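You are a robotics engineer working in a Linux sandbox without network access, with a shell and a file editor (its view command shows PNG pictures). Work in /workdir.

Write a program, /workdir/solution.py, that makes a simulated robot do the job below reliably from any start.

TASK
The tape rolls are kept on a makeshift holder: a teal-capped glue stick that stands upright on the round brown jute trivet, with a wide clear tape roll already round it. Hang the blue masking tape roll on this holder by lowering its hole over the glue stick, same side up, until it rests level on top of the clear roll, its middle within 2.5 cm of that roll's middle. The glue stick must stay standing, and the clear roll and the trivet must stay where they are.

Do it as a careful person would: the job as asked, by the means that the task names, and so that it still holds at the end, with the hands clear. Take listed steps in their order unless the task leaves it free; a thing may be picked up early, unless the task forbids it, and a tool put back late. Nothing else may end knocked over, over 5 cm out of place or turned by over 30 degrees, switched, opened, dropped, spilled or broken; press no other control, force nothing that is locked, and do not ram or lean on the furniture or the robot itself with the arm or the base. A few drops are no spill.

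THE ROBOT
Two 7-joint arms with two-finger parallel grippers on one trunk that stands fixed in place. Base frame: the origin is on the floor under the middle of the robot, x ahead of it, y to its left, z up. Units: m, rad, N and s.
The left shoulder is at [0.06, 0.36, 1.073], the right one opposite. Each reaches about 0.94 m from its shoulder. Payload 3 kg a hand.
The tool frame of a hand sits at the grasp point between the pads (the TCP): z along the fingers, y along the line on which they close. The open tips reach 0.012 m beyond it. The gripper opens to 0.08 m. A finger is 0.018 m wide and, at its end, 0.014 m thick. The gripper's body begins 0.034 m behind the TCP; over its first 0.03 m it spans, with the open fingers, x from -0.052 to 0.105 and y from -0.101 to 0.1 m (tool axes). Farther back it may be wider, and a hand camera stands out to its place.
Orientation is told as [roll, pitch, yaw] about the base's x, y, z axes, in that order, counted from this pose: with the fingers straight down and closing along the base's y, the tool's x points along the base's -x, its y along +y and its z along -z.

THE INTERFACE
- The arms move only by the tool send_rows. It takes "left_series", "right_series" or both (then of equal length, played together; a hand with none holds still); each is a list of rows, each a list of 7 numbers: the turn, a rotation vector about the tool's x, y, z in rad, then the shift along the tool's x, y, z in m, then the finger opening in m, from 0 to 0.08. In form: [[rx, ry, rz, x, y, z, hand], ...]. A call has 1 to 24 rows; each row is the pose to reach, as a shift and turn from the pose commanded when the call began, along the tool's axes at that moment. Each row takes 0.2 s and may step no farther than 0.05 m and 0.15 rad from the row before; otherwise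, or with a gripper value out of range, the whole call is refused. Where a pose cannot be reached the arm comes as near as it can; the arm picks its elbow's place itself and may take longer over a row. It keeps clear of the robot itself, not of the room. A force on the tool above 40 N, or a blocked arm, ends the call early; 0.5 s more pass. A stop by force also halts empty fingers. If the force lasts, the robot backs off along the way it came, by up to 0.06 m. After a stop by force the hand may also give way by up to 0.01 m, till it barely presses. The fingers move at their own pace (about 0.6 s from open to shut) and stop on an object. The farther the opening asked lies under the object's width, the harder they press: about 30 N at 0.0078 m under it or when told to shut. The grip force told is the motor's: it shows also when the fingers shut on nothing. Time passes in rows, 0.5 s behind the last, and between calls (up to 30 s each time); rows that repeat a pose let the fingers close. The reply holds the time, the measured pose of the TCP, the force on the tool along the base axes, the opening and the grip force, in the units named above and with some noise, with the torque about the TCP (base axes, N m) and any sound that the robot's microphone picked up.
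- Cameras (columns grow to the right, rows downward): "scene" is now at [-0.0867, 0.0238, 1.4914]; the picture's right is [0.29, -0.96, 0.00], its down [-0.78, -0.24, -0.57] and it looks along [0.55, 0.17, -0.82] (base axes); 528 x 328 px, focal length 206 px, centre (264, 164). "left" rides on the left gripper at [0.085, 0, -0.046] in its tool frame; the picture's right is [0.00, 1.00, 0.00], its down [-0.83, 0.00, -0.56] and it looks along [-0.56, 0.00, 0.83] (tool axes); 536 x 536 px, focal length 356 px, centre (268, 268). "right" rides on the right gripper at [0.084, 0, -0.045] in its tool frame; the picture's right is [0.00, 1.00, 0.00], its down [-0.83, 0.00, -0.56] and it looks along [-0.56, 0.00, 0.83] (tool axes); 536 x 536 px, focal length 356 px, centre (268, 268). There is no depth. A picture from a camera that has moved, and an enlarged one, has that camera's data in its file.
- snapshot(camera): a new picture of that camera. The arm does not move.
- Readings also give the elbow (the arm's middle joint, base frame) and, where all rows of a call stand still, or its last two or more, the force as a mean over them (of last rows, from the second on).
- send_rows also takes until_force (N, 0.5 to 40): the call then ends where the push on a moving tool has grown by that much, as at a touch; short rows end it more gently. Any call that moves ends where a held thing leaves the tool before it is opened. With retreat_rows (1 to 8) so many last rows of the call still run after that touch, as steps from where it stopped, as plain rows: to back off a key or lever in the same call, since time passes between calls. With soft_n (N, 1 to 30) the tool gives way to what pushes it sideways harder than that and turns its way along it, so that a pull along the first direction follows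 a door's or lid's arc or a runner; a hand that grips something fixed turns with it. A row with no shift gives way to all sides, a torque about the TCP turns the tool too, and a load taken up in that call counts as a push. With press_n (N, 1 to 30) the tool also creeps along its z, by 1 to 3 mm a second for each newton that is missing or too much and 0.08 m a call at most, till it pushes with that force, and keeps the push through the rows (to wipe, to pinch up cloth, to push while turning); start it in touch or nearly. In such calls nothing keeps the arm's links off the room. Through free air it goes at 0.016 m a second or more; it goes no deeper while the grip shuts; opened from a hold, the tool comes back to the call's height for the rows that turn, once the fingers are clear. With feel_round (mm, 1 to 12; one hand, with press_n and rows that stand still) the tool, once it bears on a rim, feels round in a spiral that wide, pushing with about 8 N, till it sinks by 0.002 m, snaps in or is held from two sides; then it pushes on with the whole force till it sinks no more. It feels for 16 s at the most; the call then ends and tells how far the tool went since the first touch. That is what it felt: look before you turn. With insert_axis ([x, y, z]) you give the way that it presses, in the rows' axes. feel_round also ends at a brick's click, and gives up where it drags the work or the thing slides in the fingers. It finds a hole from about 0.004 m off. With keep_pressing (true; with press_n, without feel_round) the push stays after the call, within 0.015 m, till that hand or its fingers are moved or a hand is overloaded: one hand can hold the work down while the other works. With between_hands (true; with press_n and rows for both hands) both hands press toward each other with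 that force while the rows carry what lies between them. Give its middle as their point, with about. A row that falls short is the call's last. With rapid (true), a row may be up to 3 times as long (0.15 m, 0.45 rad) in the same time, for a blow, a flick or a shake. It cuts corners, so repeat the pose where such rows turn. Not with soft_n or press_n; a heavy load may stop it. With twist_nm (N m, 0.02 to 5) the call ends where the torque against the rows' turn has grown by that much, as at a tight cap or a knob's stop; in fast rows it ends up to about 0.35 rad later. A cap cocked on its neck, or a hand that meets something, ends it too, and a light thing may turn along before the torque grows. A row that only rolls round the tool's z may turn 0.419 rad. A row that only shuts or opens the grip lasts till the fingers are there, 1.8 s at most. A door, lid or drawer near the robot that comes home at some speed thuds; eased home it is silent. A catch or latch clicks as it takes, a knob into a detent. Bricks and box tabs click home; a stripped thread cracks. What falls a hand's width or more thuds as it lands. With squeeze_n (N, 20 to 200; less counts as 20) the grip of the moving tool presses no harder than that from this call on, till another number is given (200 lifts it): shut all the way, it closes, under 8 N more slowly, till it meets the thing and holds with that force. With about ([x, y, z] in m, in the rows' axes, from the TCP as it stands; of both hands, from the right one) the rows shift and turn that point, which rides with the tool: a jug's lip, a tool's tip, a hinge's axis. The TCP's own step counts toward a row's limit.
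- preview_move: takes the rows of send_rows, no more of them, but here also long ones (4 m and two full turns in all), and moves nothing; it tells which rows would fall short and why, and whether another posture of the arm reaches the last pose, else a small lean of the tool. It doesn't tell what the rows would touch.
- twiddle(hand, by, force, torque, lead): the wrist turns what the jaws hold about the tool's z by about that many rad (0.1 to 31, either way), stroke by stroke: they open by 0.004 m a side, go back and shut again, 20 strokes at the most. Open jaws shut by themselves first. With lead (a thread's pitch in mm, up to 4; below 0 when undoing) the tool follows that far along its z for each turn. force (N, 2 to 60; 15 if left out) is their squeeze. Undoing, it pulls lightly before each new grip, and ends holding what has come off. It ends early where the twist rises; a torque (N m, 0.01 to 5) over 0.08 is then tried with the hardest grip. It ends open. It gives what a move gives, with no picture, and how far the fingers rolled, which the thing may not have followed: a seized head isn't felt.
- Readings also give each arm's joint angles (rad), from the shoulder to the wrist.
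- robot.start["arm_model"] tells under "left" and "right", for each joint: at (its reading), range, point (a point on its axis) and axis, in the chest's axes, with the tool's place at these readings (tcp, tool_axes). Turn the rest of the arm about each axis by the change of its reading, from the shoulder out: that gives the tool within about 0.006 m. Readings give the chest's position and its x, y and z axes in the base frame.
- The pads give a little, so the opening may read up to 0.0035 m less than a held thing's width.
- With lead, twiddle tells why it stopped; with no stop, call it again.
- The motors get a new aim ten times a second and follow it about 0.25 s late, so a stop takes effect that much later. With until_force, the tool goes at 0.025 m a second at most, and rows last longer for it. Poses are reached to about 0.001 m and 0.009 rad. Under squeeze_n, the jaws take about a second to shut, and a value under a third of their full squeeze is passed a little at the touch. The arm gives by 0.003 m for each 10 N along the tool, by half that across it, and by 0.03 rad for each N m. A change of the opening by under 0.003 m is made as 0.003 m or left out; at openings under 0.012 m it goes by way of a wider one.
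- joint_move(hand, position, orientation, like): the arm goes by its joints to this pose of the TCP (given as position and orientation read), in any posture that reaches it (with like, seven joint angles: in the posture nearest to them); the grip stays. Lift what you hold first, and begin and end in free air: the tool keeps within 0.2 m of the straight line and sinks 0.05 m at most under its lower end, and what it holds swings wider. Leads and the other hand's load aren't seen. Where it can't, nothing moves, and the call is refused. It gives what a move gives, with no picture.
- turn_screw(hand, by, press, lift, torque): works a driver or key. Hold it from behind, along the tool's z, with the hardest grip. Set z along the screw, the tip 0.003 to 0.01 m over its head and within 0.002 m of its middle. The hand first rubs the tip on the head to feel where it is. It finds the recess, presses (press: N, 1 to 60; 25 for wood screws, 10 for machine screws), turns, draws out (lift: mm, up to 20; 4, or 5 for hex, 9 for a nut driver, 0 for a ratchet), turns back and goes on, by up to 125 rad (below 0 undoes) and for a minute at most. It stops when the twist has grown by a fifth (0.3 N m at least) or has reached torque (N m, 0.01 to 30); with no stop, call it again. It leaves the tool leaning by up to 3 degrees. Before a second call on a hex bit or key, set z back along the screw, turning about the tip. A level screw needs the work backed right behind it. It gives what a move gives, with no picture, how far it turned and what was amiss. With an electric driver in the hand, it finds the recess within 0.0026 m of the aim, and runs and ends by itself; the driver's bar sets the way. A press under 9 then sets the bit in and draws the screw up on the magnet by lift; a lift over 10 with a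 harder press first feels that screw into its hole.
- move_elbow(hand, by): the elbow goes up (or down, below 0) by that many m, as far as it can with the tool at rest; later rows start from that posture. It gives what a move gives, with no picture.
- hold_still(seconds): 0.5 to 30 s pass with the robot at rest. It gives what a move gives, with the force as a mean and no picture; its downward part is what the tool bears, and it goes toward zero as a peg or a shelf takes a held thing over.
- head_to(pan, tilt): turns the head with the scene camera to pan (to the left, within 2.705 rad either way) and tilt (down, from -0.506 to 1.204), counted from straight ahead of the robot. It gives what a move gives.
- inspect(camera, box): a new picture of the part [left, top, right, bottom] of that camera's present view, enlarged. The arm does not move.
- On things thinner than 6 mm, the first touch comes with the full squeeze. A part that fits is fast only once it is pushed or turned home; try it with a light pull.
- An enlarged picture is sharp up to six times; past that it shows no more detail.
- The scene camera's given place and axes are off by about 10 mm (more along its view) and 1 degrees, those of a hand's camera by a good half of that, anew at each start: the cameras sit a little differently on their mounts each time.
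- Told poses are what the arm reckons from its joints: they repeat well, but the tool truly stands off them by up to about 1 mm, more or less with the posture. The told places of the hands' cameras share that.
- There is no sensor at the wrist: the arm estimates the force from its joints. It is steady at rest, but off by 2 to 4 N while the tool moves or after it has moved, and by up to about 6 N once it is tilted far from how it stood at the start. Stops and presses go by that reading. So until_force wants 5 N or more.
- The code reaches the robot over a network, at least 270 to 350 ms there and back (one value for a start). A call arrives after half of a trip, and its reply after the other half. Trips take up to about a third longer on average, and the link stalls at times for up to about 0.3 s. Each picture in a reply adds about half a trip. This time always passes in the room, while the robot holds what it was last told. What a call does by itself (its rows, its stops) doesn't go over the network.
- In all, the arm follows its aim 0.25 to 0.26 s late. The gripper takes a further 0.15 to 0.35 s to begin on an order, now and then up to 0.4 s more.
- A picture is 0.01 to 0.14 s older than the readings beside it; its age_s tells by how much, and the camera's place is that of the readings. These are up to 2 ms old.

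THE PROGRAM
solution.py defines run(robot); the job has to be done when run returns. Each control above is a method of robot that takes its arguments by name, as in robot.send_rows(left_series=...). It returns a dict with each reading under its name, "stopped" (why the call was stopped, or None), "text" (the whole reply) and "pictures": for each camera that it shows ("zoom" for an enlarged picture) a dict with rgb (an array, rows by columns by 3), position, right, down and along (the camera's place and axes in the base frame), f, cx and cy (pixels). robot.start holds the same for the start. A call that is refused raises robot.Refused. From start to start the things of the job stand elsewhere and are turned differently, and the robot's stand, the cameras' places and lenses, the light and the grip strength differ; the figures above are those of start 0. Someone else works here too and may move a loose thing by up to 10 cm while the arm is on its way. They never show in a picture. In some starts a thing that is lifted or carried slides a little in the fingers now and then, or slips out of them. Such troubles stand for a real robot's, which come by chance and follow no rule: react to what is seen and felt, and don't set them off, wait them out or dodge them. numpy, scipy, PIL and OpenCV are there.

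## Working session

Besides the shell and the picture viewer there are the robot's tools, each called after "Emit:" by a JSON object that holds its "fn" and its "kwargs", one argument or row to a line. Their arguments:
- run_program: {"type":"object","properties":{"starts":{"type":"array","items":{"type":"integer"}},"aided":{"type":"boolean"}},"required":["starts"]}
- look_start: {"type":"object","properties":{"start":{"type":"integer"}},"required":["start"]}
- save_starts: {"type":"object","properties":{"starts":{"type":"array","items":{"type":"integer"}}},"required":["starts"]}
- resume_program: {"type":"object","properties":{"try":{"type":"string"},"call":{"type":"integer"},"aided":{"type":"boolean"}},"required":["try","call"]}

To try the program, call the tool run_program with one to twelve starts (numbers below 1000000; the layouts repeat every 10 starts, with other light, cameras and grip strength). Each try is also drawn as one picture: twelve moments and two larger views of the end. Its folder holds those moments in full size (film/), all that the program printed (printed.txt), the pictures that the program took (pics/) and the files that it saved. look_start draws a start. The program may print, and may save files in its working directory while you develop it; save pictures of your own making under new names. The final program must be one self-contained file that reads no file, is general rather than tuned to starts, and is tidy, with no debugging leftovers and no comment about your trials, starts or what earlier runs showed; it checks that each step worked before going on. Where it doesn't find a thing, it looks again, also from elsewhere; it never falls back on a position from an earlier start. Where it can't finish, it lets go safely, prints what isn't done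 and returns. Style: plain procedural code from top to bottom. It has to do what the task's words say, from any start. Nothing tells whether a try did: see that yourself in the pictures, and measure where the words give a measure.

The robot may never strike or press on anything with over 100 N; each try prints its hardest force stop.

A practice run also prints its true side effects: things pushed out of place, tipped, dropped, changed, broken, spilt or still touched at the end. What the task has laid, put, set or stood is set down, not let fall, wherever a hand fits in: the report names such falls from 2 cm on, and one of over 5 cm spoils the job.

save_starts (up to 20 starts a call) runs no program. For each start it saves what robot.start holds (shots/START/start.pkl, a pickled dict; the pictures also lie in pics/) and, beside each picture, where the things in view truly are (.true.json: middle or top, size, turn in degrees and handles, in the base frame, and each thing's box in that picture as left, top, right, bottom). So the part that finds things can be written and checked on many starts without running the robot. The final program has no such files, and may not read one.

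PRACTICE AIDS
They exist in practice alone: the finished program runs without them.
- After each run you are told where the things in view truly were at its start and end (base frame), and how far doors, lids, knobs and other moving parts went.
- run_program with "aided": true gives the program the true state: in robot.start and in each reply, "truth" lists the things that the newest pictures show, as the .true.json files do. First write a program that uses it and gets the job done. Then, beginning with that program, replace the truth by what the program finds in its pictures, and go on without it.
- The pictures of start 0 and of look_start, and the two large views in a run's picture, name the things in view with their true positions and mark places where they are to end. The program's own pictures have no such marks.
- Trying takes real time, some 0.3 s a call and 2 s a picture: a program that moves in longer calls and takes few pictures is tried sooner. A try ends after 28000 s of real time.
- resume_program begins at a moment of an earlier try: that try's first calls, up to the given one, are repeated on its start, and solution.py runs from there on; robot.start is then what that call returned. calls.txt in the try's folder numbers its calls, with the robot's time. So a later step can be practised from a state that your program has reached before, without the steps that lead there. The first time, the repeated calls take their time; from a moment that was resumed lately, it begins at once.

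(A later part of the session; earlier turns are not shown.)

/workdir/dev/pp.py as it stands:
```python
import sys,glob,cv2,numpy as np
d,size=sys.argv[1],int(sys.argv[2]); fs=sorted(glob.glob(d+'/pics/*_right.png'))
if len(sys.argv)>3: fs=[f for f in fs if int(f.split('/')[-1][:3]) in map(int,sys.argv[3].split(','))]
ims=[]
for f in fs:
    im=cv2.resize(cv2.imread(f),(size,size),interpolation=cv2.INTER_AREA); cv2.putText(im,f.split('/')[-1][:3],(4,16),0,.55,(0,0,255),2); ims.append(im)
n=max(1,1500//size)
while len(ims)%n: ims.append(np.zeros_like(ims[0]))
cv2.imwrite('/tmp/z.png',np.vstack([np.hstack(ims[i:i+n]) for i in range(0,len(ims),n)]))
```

Emit:
{"fn": "run_program", "kwargs": {
  "starts": [43,44,45,46,47,48,49,50,51,52]
}}

```text
start 43: the program ran to its end; ended at 74 s after 55 calls; force stops 0; side effects: none; picture: runs/034_start43/film.png
truly, at the start (base frame, m): masking tape middle [0.769, -0.158, 0.772], turned -131.0 degrees; wide tape roll middle [0.73, 0.05, 0.79], turned -90.0 degrees; glue stick cap middle [0.73, 0.05, 0.849], turned -90.0 degrees; glue stick middle [0.73, 0.05, 0.808], turned -90.0 degrees; round jute trivet middle [0.73, 0.05, 0.763], turned -90.0 degrees; white tape liner middle [0.935, -0.343, 0.832], its own corners [[0.941, -0.319, 0.831], [0.899, -0.391, 0.829], [0.918, -0.377, 0.831], [0.977, -0.305, 0.838]], 100% lying open; wood chip middle [0.91, -0.07, 0.838], turned -115.0 degrees; white tape liner middle [0.971, -0.309, 0.835], its own corners [[0.941, -0.272, 0.835], [0.991, -0.351, 0.83], [1.0, -0.346, 0.834], [0.965, -0.285, 0.84]], 100% lying open; craft stick middle [0.995, -0.291, 0.831], turned -40.0 degrees; white tape liner middle [0.988, -0.344, 0.831], its own corners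 [[0.985, -0.336, 0.831], [0.966, -0.362, 0.831], [1.015, -0.342, 0.832], [1.017, -0.331, 0.83]], 100% lying open; craft stick middle [1.005, -0.252, 0.84], turned -168.0 degrees
truly, at the end (base frame, m): masking tape middle [0.728, 0.04, 0.825], turned -113.0 degrees; wide tape roll middle [0.73, 0.05, 0.79], turned -90.0 degrees; glue stick cap middle [0.73, 0.05, 0.849], turned -90.0 degrees; glue stick middle [0.73, 0.05, 0.808], turned -90.0 degrees; round jute trivet middle [0.73, 0.05, 0.763], turned -90.0 degrees; wood chip middle [0.91, -0.07, 0.838], turned -115.0 degrees; wood chip middle [1.0, -0.11, 0.838], turned -15.0 degrees; green turf mat middle [1.028, -0.037, 0.833], turned -90.0 degrees; striped stick panel middle [1.045, -0.012, 0.93], turned -85.0 degrees; craft stick middle [1.01, -0.164, 0.842], turned -132.0 degrees; stick house frame middle [1.045, -0.012, 0.915], turned -85.0 degrees; craft stick middle [1.035, -0.138, 0.838], turned -131.0 degrees; craft stick middle [1.002, -0.241, 0.838], turned -81.0 degrees
Done: the blue roll rests level on the clear roll, round the standing glue stick.

start 44: the program ran to its end; ended at 145 s after 111 calls; force stops 0; side effects: none; picture: runs/034_start44/film.png
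truly, at the start (base frame, m): masking tape middle [0.764, -0.144, 0.772], turned 74.0 degrees; wide tape roll middle [0.78, 0.1, 0.79], turned -90.0 degrees; glue stick cap middle [0.78, 0.1, 0.849], turned -90.0 degrees; glue stick middle [0.78, 0.1, 0.808], turned -90.0 degrees; round jute trivet middle [0.78, 0.1, 0.763], turned -90.0 degrees; pen stand with a star middle [0.959, 0.342, 0.802], turned -114.0 degrees
truly, at the end (base frame, m): masking tape middle [0.779, 0.091, 0.825], turned 83.0 degrees; wide tape roll middle [0.78, 0.1, 0.79], turned -90.0 degrees; glue stick cap middle [0.78, 0.1, 0.849], turned -90.0 degrees; glue stick middle [0.78, 0.1, 0.808], turned -90.0 degrees; round jute trivet middle [0.78, 0.1, 0.763], turned -90.0 degrees; wood chip middle [0.96, -0.02, 0.838], turned -115.0 degrees
truly, parts that move: bead box lid turns from 0 (shut) to 150 (open) degrees: -0 at the start, -0 to -0 on the way, -0 at the end
Done: the blue roll rests level on the clear roll, round the standing glue stick.

start 45: the program ran to its end; ended at 52 s after 39 calls; force stops 0; side effects: none; picture: runs/034_start45/film.png
truly, at the start (base frame, m): masking tape middle [0.717, -0.14, 0.772], turned 138.0 degrees; wide tape roll middle [0.78, 0.1, 0.79], turned -90.0 degrees; glue stick cap middle [0.78, 0.1, 0.849], turned -90.0 degrees; glue stick middle [0.78, 0.1, 0.808], turned -90.0 degrees; white tape liner middle [0.985, -0.293, 0.832], its own corners [[0.991, -0.269, 0.831], [0.949, -0.341, 0.829], [0.968, -0.327, 0.831], [1.027, -0.255, 0.838]], 100% lying open; round jute trivet middle [0.78, 0.1, 0.763], turned -90.0 degrees
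truly, at the end (base frame, m): masking tape middle [0.779, 0.091, 0.825], turned 153.0 degrees; wide tape roll middle [0.78, 0.1, 0.79], turned -90.0 degrees; glue stick cap middle [0.78, 0.1, 0.849], turned -90.0 degrees; glue stick middle [0.78, 0.1, 0.808], turned -90.0 degrees; round jute trivet middle [0.78, 0.1, 0.763], turned -90.0 degrees; wood chip middle [0.96, -0.02, 0.838], turned -115.0 degrees
Done: the blue roll rests level on the clear roll, round the standing glue stick.

start 46: the program ran to its end; ended at 57 s after 42 calls; force stops 0; side effects: none; picture: runs/034_start46/film.png
truly, at the start (base frame, m): masking tape middle [0.704, -0.073, 0.772], turned -116.0 degrees; wide tape roll middle [0.73, 0.15, 0.79], turned -90.0 degrees; glue stick cap middle [0.73, 0.15, 0.849], turned -90.0 degrees; glue stick middle [0.73, 0.15, 0.808], turned -90.0 degrees; round jute trivet middle [0.73, 0.15, 0.763], turned -90.0 degrees; pen stand with a star middle [0.909, 0.392, 0.802], turned -114.0 degrees
truly, at the end (base frame, m): masking tape middle [0.727, 0.141, 0.825], turned -100.0 degrees; wide tape roll middle [0.73, 0.15, 0.79], turned -90.0 degrees; glue stick cap middle [0.73, 0.15, 0.849], turned -90.0 degrees; glue stick middle [0.73, 0.15, 0.808], turned -90.0 degrees; wood chip middle [0.91, 0.03, 0.838], turned -115.0 degrees; round jute trivet middle [0.73, 0.15, 0.763], turned -90.0 degrees; white tape liner middle [0.987, -0.168, 0.839], its own corners [[0.986, -0.134, 0.838], [0.97, -0.196, 0.837], [0.992, -0.179, 0.838], [0.992, -0.132, 0.838]], 100% lying open; white tape liner middle [0.971, -0.21, 0.835], its own corners [[0.941, -0.172, 0.835], [0.991, -0.251, 0.83], [1.0, -0.246, 0.834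], [0.965, -0.185, 0.84]], 100% lying open; craft stick middle [1.01, -0.064, 0.842], turned -132.0 degrees; craft stick middle [1.002, -0.141, 0.838], turned -81.0 degrees; craft stick middle [1.005, -0.152, 0.84], turned -168.0 degrees; craft stick middle [0.995, -0.191, 0.831], turned -40.0 degrees; craft stick middle [1.018, -0.143, 0.837], turned -81.0 degrees; half stick middle [1.027, -0.122, 0.841], turned -124.0 degrees; craft stick middle [1.018, -0.163, 0.837], turned -137.0 degrees; magenta ribbon middle [1.025, -0.155, 0.84], its own corners [[1.014, -0.151, 0.844], [1.01, -0.205, 0.833], [1.021, -0.203, 0.832], [1.054, -0.114, 0.837]], 100% lying open
Done: the blue roll rests level on the clear roll, round the standing glue stick.

start 47: the program ran to its end; ended at 55 s after 39 calls; force stops 0; side effects: none; picture: runs/034_start47/film.png
truly, at the start (base frame, m): masking tape middle [0.78, -0.127, 0.772], turned 169.0 degrees; wide tape roll middle [0.73, 0.1, 0.79], turned -90.0 degrees; glue stick cap middle [0.73, 0.1, 0.849], turned -90.0 degrees; glue stick middle [0.73, 0.1, 0.808], turned -90.0 degrees; round jute trivet middle [0.73, 0.1, 0.763], turned -90.0 degrees
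truly, at the end (base frame, m): masking tape middle [0.731, 0.09, 0.825], turned -173.0 degrees; wide tape roll middle [0.73, 0.1, 0.79], turned -90.0 degrees; glue stick cap middle [0.73, 0.1, 0.849], turned -90.0 degrees; glue stick middle [0.73, 0.1, 0.808], turned -90.0 degrees; round jute trivet middle [0.73, 0.1, 0.763], turned -90.0 degrees; wood chip middle [0.91, -0.02, 0.838], turned -115.0 degrees; craft stick middle [1.01, -0.114, 0.842], turned -132.0 degrees; white tape liner middle [0.987, -0.218, 0.839], its own corners [[0.986, -0.183, 0.838], [0.97, -0.246, 0.837], [0.992, -0.229, 0.838], [0.992, -0.182, 0.838]], 100% lying open; green turf mat middle [1.028, 0.013, 0.833], turned -90.0 degrees; craft stick middle [1.002, -0.191, 0.838], turned -81.0 degrees; striped stick panel middle [1.045, 0.038, 0.93], turned -85.0 degrees; craft stick middle [1.035, -0.088, 0.838], turned -131.0 degrees; stick house frame middle [1.045, 0.038, 0.915], turned -85.0 degrees; craft stick middle [1.018, -0.193, 0.837], turned -81.0 degrees; half stick middle [1.027, -0.172, 0.841], turned -124.0 degrees
truly, parts that move: bead box lid turns from 0 (shut) to 150 (open) degrees: -0 at the start, -0 to -0 on the way, -0 at the end
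Done: the blue roll rests level on the clear roll, round the standing glue stick.

start 48: the program ran to its end; ended at 55 s after 39 calls; force stops 0; side effects: none; picture: runs/034_start48/film.png
truly, at the start (base frame, m): masking tape middle [0.667, -0.102, 0.772], turned -81.0 degrees; wide tape roll middle [0.78, 0.1, 0.79], turned -90.0 degrees; glue stick cap middle [0.78, 0.1, 0.849], turned -90.0 degrees; glue stick middle [0.78, 0.1, 0.808], turned -90.0 degrees; round jute trivet middle [0.78, 0.1, 0.763], turned -90.0 degrees; pen stand with a star middle [0.959, 0.342, 0.802], turned -114.0 degrees; white tape liner middle [0.985, -0.293, 0.832], its own corners [[0.991, -0.269, 0.831], [0.949, -0.341, 0.829], [0.968, -0.327, 0.831], [1.027, -0.255, 0.838]], 100% lying open; square stick pot middle [1.024, 0.238, 0.783], turned -133.0 degrees
truly, at the end (base frame, m): masking tape middle [0.78, 0.092, 0.825], turned -72.0 degrees; wide tape roll middle [0.78, 0.1, 0.79], turned -90.0 degrees; glue stick cap middle [0.78, 0.1, 0.849], turned -90.0 degrees; glue stick middle [0.78, 0.1, 0.808], turned -90.0 degrees; round jute trivet middle [0.78, 0.1, 0.763], turned -90.0 degrees; wood chip middle [0.96, -0.02, 0.838], turned -115.0 degrees
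Done: the blue roll rests level on the clear roll, round the standing glue stick.

start 49: the program ran to its end; ended at 54 s after 39 calls; force stops 0; side effects: none; picture: runs/034_start49/film.png
truly, at the start (base frame, m): masking tape middle [0.784, -0.121, 0.772], turned 108.0 degrees; wide tape roll middle [0.73, 0.1, 0.79], turned -90.0 degrees; glue stick cap middle [0.73, 0.1, 0.849], turned -90.0 degrees; glue stick middle [0.73, 0.1, 0.808], turned -90.0 degrees; round jute trivet middle [0.73, 0.1, 0.763], turned -90.0 degrees; wood chip middle [0.91, -0.02, 0.838], turned -115.0 degrees; pen stand with a star middle [0.909, 0.342, 0.802], turned -114.0 degrees; white tape liner middle [0.935, -0.293, 0.832], its own corners [[0.941, -0.269, 0.831], [0.899, -0.342, 0.829], [0.918, -0.327, 0.831], [0.977, -0.255, 0.838]], 100% lying open
truly, at the end (base frame, m): masking tape middle [0.73, 0.091, 0.825], turned 124.0 degrees; wide tape roll middle [0.73, 0.1, 0.79], turned -90.0 degrees; glue stick cap middle [0.73, 0.1, 0.849], turned -90.0 degrees; glue stick middle [0.73, 0.1, 0.808], turned -90.0 degrees; round jute trivet middle [0.73, 0.1, 0.763], turned -90.0 degrees; wood chip middle [0.91, -0.02, 0.838], turned -115.0 degrees; craft stick middle [1.01, -0.114, 0.842], turned -132.0 degrees; white tape liner middle [0.987, -0.218, 0.839], its own corners [[0.986, -0.184, 0.838], [0.97, -0.246, 0.837], [0.992, -0.229, 0.838], [0.992, -0.182, 0.838]], 100% lying open; green turf mat middle [1.028, 0.013, 0.833], turned -90.0 degrees; craft stick middle [1.002, -0.191, 0.838], turned -81.0 degrees; striped stick panel middle [1.045, 0.038, 0.93], turned -86.0 degrees; craft stick middle [1.035, -0.088, 0.838], turned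 -131.0 degrees; stick house frame middle [1.045, 0.038, 0.915], turned -86.0 degrees; craft stick middle [1.018, -0.193, 0.837], turned -81.0 degrees; half stick middle [1.027, -0.172, 0.841], turned -124.0 degrees
Done: the blue roll rests level on the clear roll, round the standing glue stick.

start 50: the program ran to its end; ended at 58 s after 39 calls; force stops 0; side effects: none; picture: runs/034_start50/film.png
truly, at the start (base frame, m): masking tape middle [0.762, -0.107, 0.772], turned 154.0 degrees; wide tape roll middle [0.78, 0.1, 0.79], turned -90.0 degrees; glue stick cap middle [0.78, 0.1, 0.849], turned -90.0 degrees; glue stick middle [0.78, 0.1, 0.808], turned -90.0 degrees; round jute trivet middle [0.78, 0.1, 0.763], turned -90.0 degrees
truly, at the end (base frame, m): masking tape middle [0.779, 0.09, 0.825], turned 168.0 degrees; wide tape roll middle [0.78, 0.1, 0.79], turned -90.0 degrees; glue stick cap middle [0.78, 0.1, 0.849], turned -90.0 degrees; glue stick middle [0.78, 0.1, 0.808], turned -90.0 degrees; round jute trivet middle [0.78, 0.1, 0.763], turned -90.0 degrees; wood chip middle [0.96, -0.02, 0.838], turned -115.0 degrees
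Done: the blue roll rests level on the clear roll, round the standing glue stick.

start 51: the program ran to its end; ended at 72 s after 56 calls; force stops 0; side effects: none; picture: runs/034_start51/film.png
truly, at the start (base frame, m): masking tape middle [0.882, -0.151, 0.772], turned 151.0 degrees; wide tape roll middle [0.83, 0.05, 0.79], turned -90.0 degrees; glue stick cap middle [0.83, 0.05, 0.849], turned -90.0 degrees; glue stick middle [0.83, 0.05, 0.808], turned -90.0 degrees; round jute trivet middle [0.83, 0.05, 0.763], turned -90.0 degrees
truly, at the end (base frame, m): masking tape middle [0.829, 0.042, 0.825], turned 164.0 degrees; wide tape roll middle [0.83, 0.05, 0.79], turned -90.0 degrees; glue stick cap middle [0.83, 0.05, 0.849], turned -90.0 degrees; glue stick middle [0.83, 0.05, 0.808], turned -90.0 degrees; round jute trivet middle [0.83, 0.05, 0.763], turned -90.0 degrees
Done: the blue roll rests level on the clear roll, round the standing glue stick.

start 52: the program ran to its end; ended at 52 s after 39 calls; force stops 0; side effects: none; picture: runs/034_start52/film.png
truly, at the start (base frame, m): masking tape middle [0.802, -0.114, 0.772], turned 129.0 degrees; wide tape roll middle [0.78, 0.1, 0.79], turned -90.0 degrees; glue stick cap middle [0.78, 0.1, 0.849], turned -90.0 degrees; glue stick middle [0.78, 0.1, 0.808], turned -90.0 degrees; round jute trivet middle [0.78, 0.1, 0.763], turned -90.0 degrees; white tape liner middle [0.985, -0.293, 0.832], its own corners [[0.991, -0.269, 0.831], [0.949, -0.341, 0.829], [0.968, -0.327, 0.831], [1.027, -0.255, 0.838]], 100% lying open
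truly, at the end (base frame, m): masking tape middle [0.78, 0.091, 0.825], turned 144.0 degrees; wide tape roll middle [0.78, 0.1, 0.79], turned -90.0 degrees; glue stick cap middle [0.78, 0.1, 0.849], turned -90.0 degrees; glue stick middle [0.78, 0.1, 0.808], turned -90.0 degrees; round jute trivet middle [0.78, 0.1, 0.763], turned -90.0 degrees; wood chip middle [0.96, -0.02, 0.838], turned -115.0 degrees
Done: the blue roll rests level on the clear roll, round the standing glue stick.
```

```bash
cd /workdir; python3 dev/pp.py runs/034_start44 214; cp /tmp/z.png /tmp/z44.png; for s in 43 46 51; do python3 dev/pp.py runs/034_start$s 214; cp /tmp/z.png /tmp/z$s.png; done; python3 -c "
import cv2,numpy as np
cv2.imwrite('/tmp/zz.png',np.vstack([cv2.imread(f'/tmp/z{s}.png') for s in (43,46,51)]))"; ls runs/034_start44/pics | grep zoom.png
```

```text
015_zoom.png
036_zoom.png
059_zoom.png
079_zoom.png
099_zoom.png
132_zoom.png
```

View /tmp/z44.png

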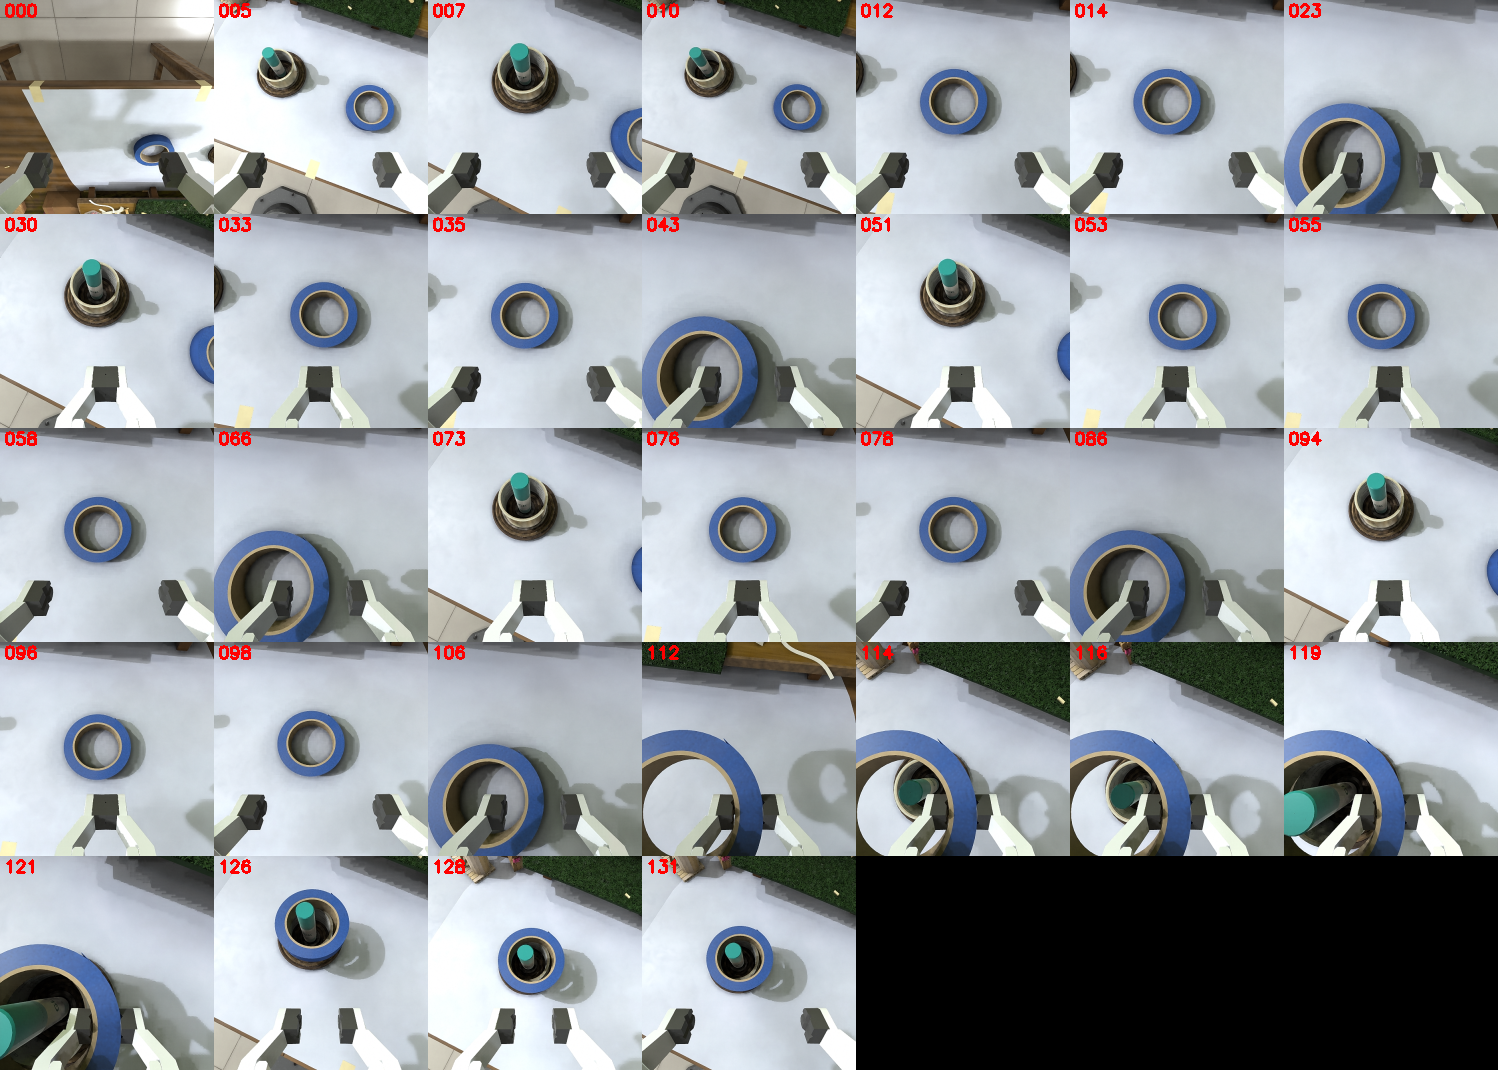

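View /tmp/zz.png

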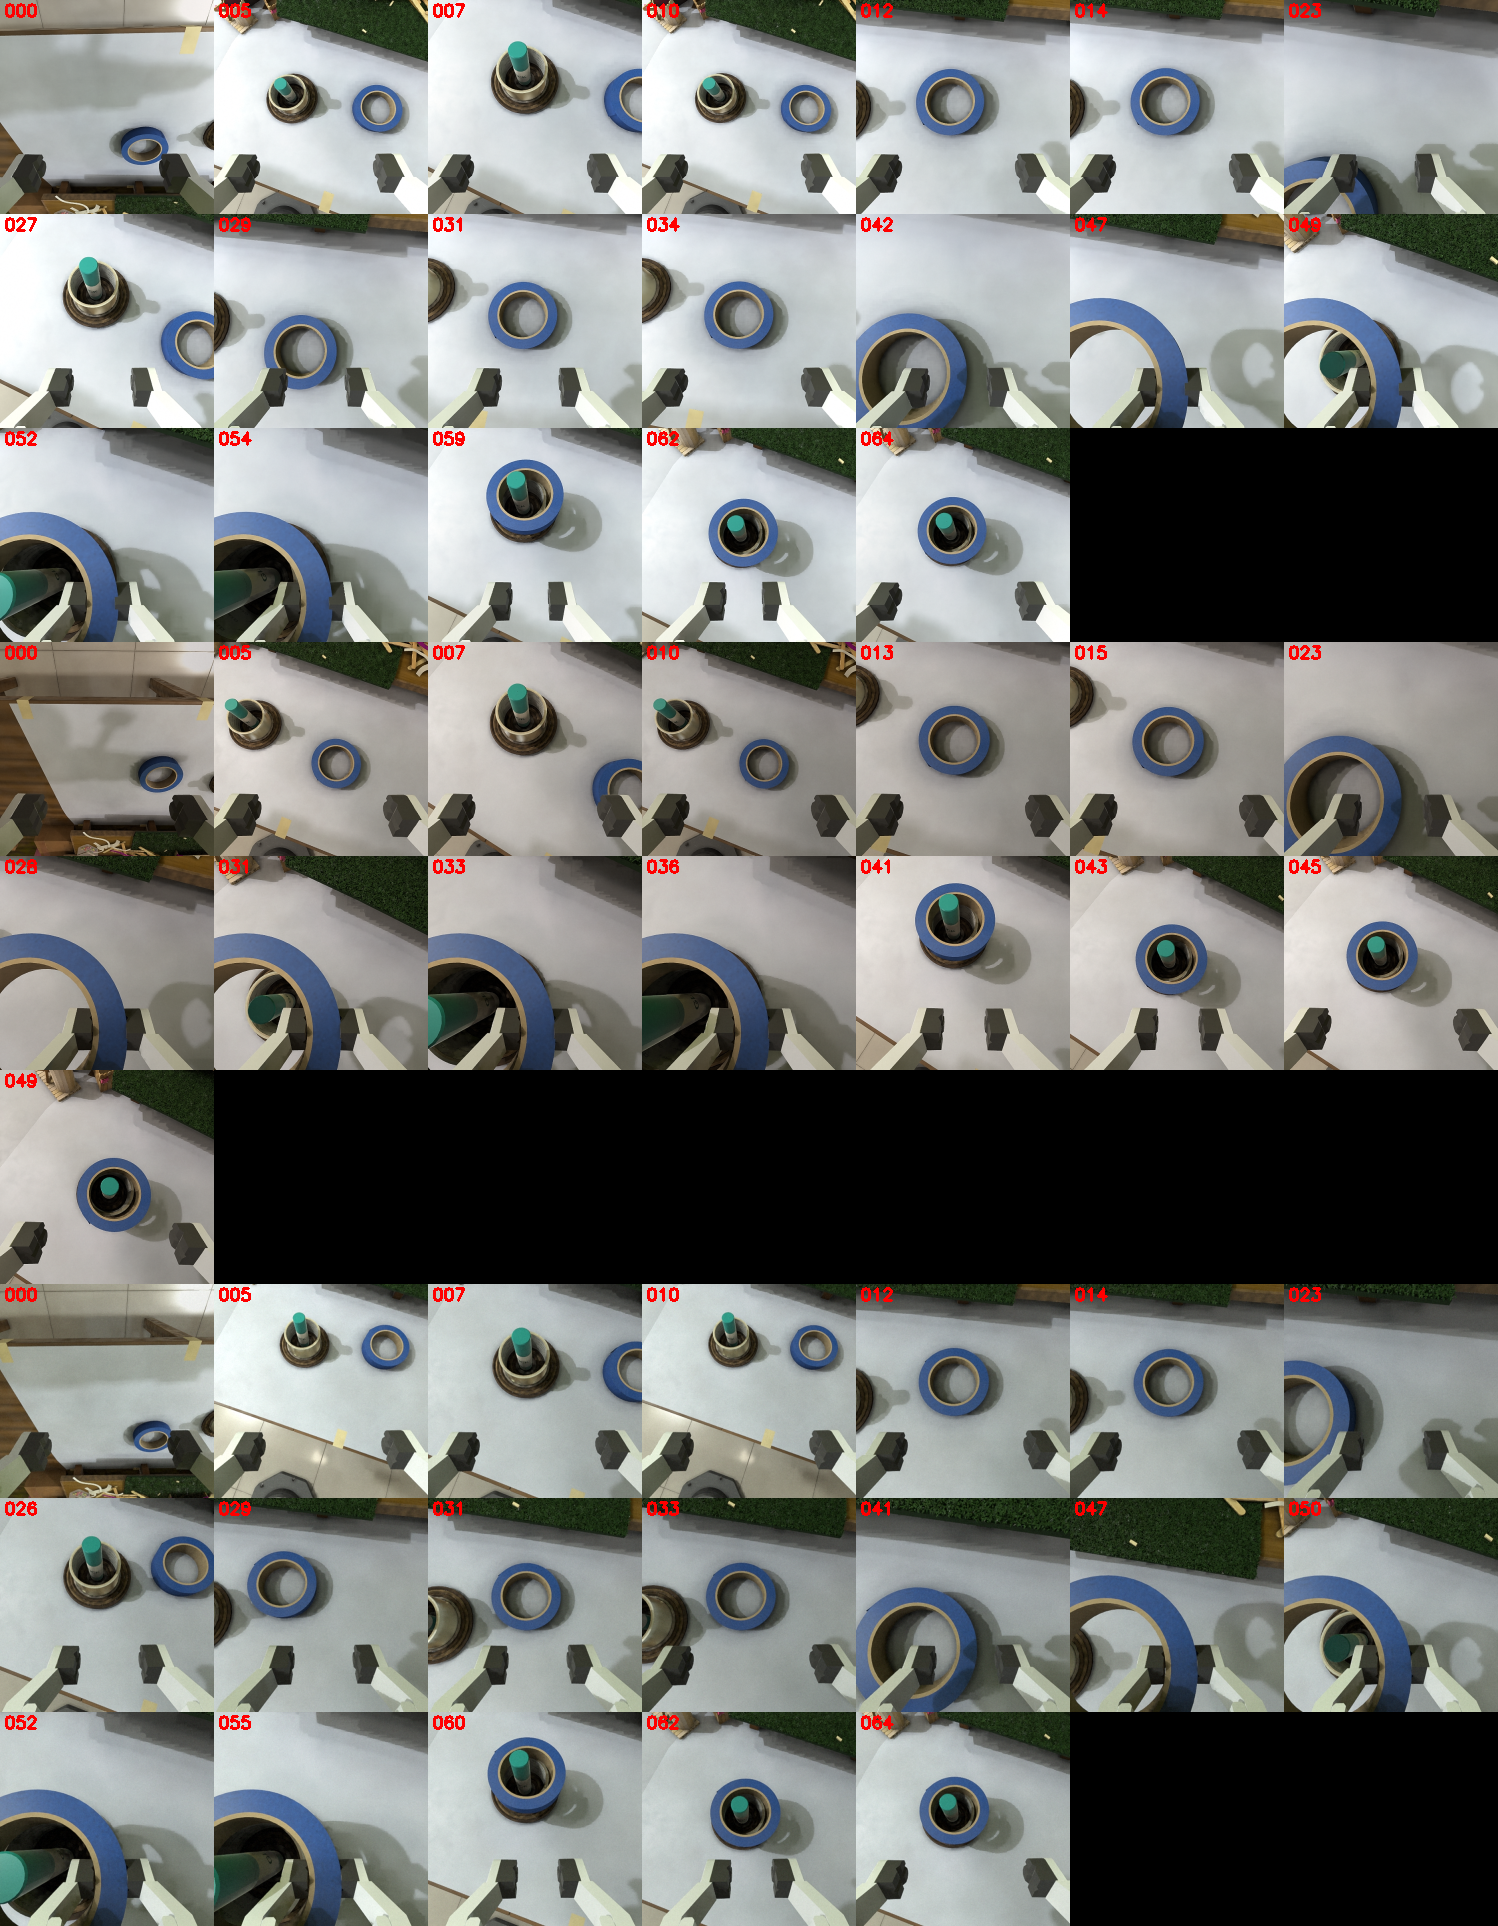

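```bash
cd /workdir; sed -n 18,100p runs/034_start44/calls.txt | awk '{printf "%s:%s:%s ", $1,$2,$4}'; echo; cmp solution.py runs/034_start44/solution.py && cmp solution.py runs/033_start33/solution.py && echo "same file as tried"; grep -nE "open\(|pickle|truth|imwrite|\.save|import os|sleep" solution.py; python3 -m py_compile solution.py && echo compiles
```

```text
18:26.0:send_rows 19:26.3:snapshot 20:29.2:send_rows 21:30.6:send_rows 22:32.4:send_rows 23:33.7:send_rows 24:35.9:send_rows 25:36.2:snapshot 26:38.5:send_rows 27:38.8:snapshot 28:40.5:send_rows 29:40.8:snapshot 30:41.3:inspect 31:43.1:send_rows 32:43.4:preview_move 33:45.0:send_rows 34:45.3:preview_move 35:46.9:send_rows 36:47.2:snapshot 37:50.0:send_rows 38:51.7:send_rows 39:53.7:send_rows 40:54.9:send_rows 41:57.3:send_rows 42:57.7:snapshot 43:60.1:send_rows 44:60.4:snapshot 45:61.6:send_rows 46:62.0:snapshot 47:63.7:send_rows 48:64.0:snapshot 49:64.5:inspect 50:66.5:send_rows 51:66.8:preview_move 52:68.3:send_rows 53:68.7:preview_move 54:70.1:send_rows 55:70.4:snapshot 56:73.3:send_rows 57:74.9:send_rows 58:76.4:send_rows 59:77.9:send_rows 60:80.3:send_rows 61:80.6:snapshot 62:83.1:send_rows 63:83.4:snapshot 64:85.1:send_rows 65:85.5:snapshot 66:86.0:inspect 67:87.8:send_rows 68:88.1:preview_move 69:89.6:send_rows 70:89.9:preview_move 71:91.5:send_rows 72:91.8:snapshot 73:94.7:send_rows 74:96.5:send_rows 75:98.1:send_rows 76:99.5:send_rows 77:102.2:send_rows 78:102.5:snapshot 79:104.9:send_rows 80:105.2:snapshot 81:107.0:send_rows 82:107.3:snapshot 83:107.8:inspect 84:109.6:send_rows 85:109.9:preview_move 86:111.5:send_rows 87:111.8:preview_move 88:113.3:send_rows 89:113.7:snapshot 90:116.6:send_rows 91:118.2:send_rows 92:120.4:send_rows 93:120.7:snapshot 94:124.8:send_rows 95:125.1:snapshot 96:126.4:send_rows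 97:126.7:snapshot 98:128.7:send_rows 99:129.0:snapshot 100:131.9:send_rows 
same file as tried
compiles
```

View /workdir/runs/034_start44/film.png

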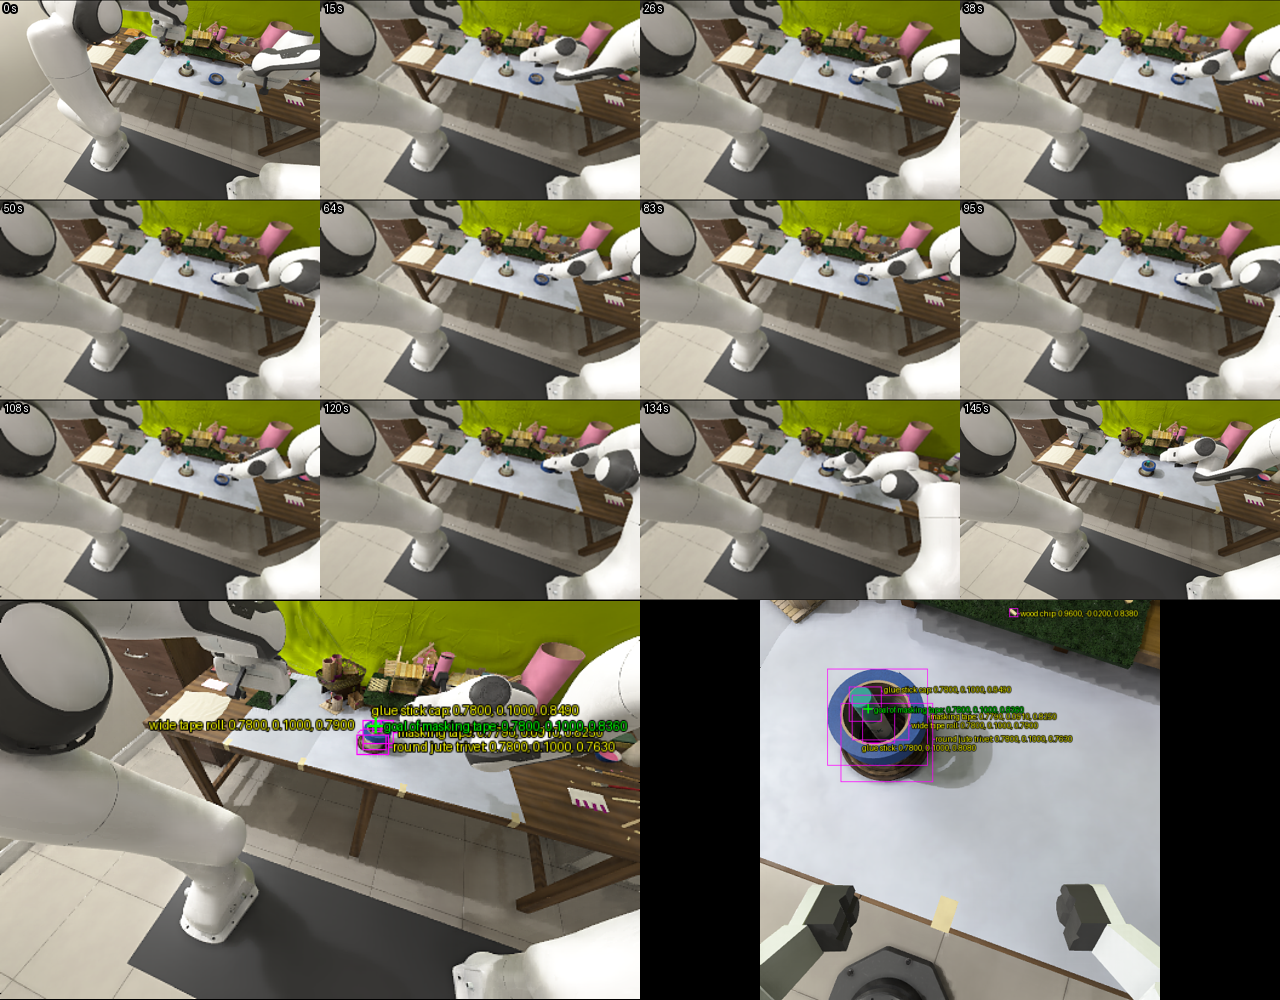

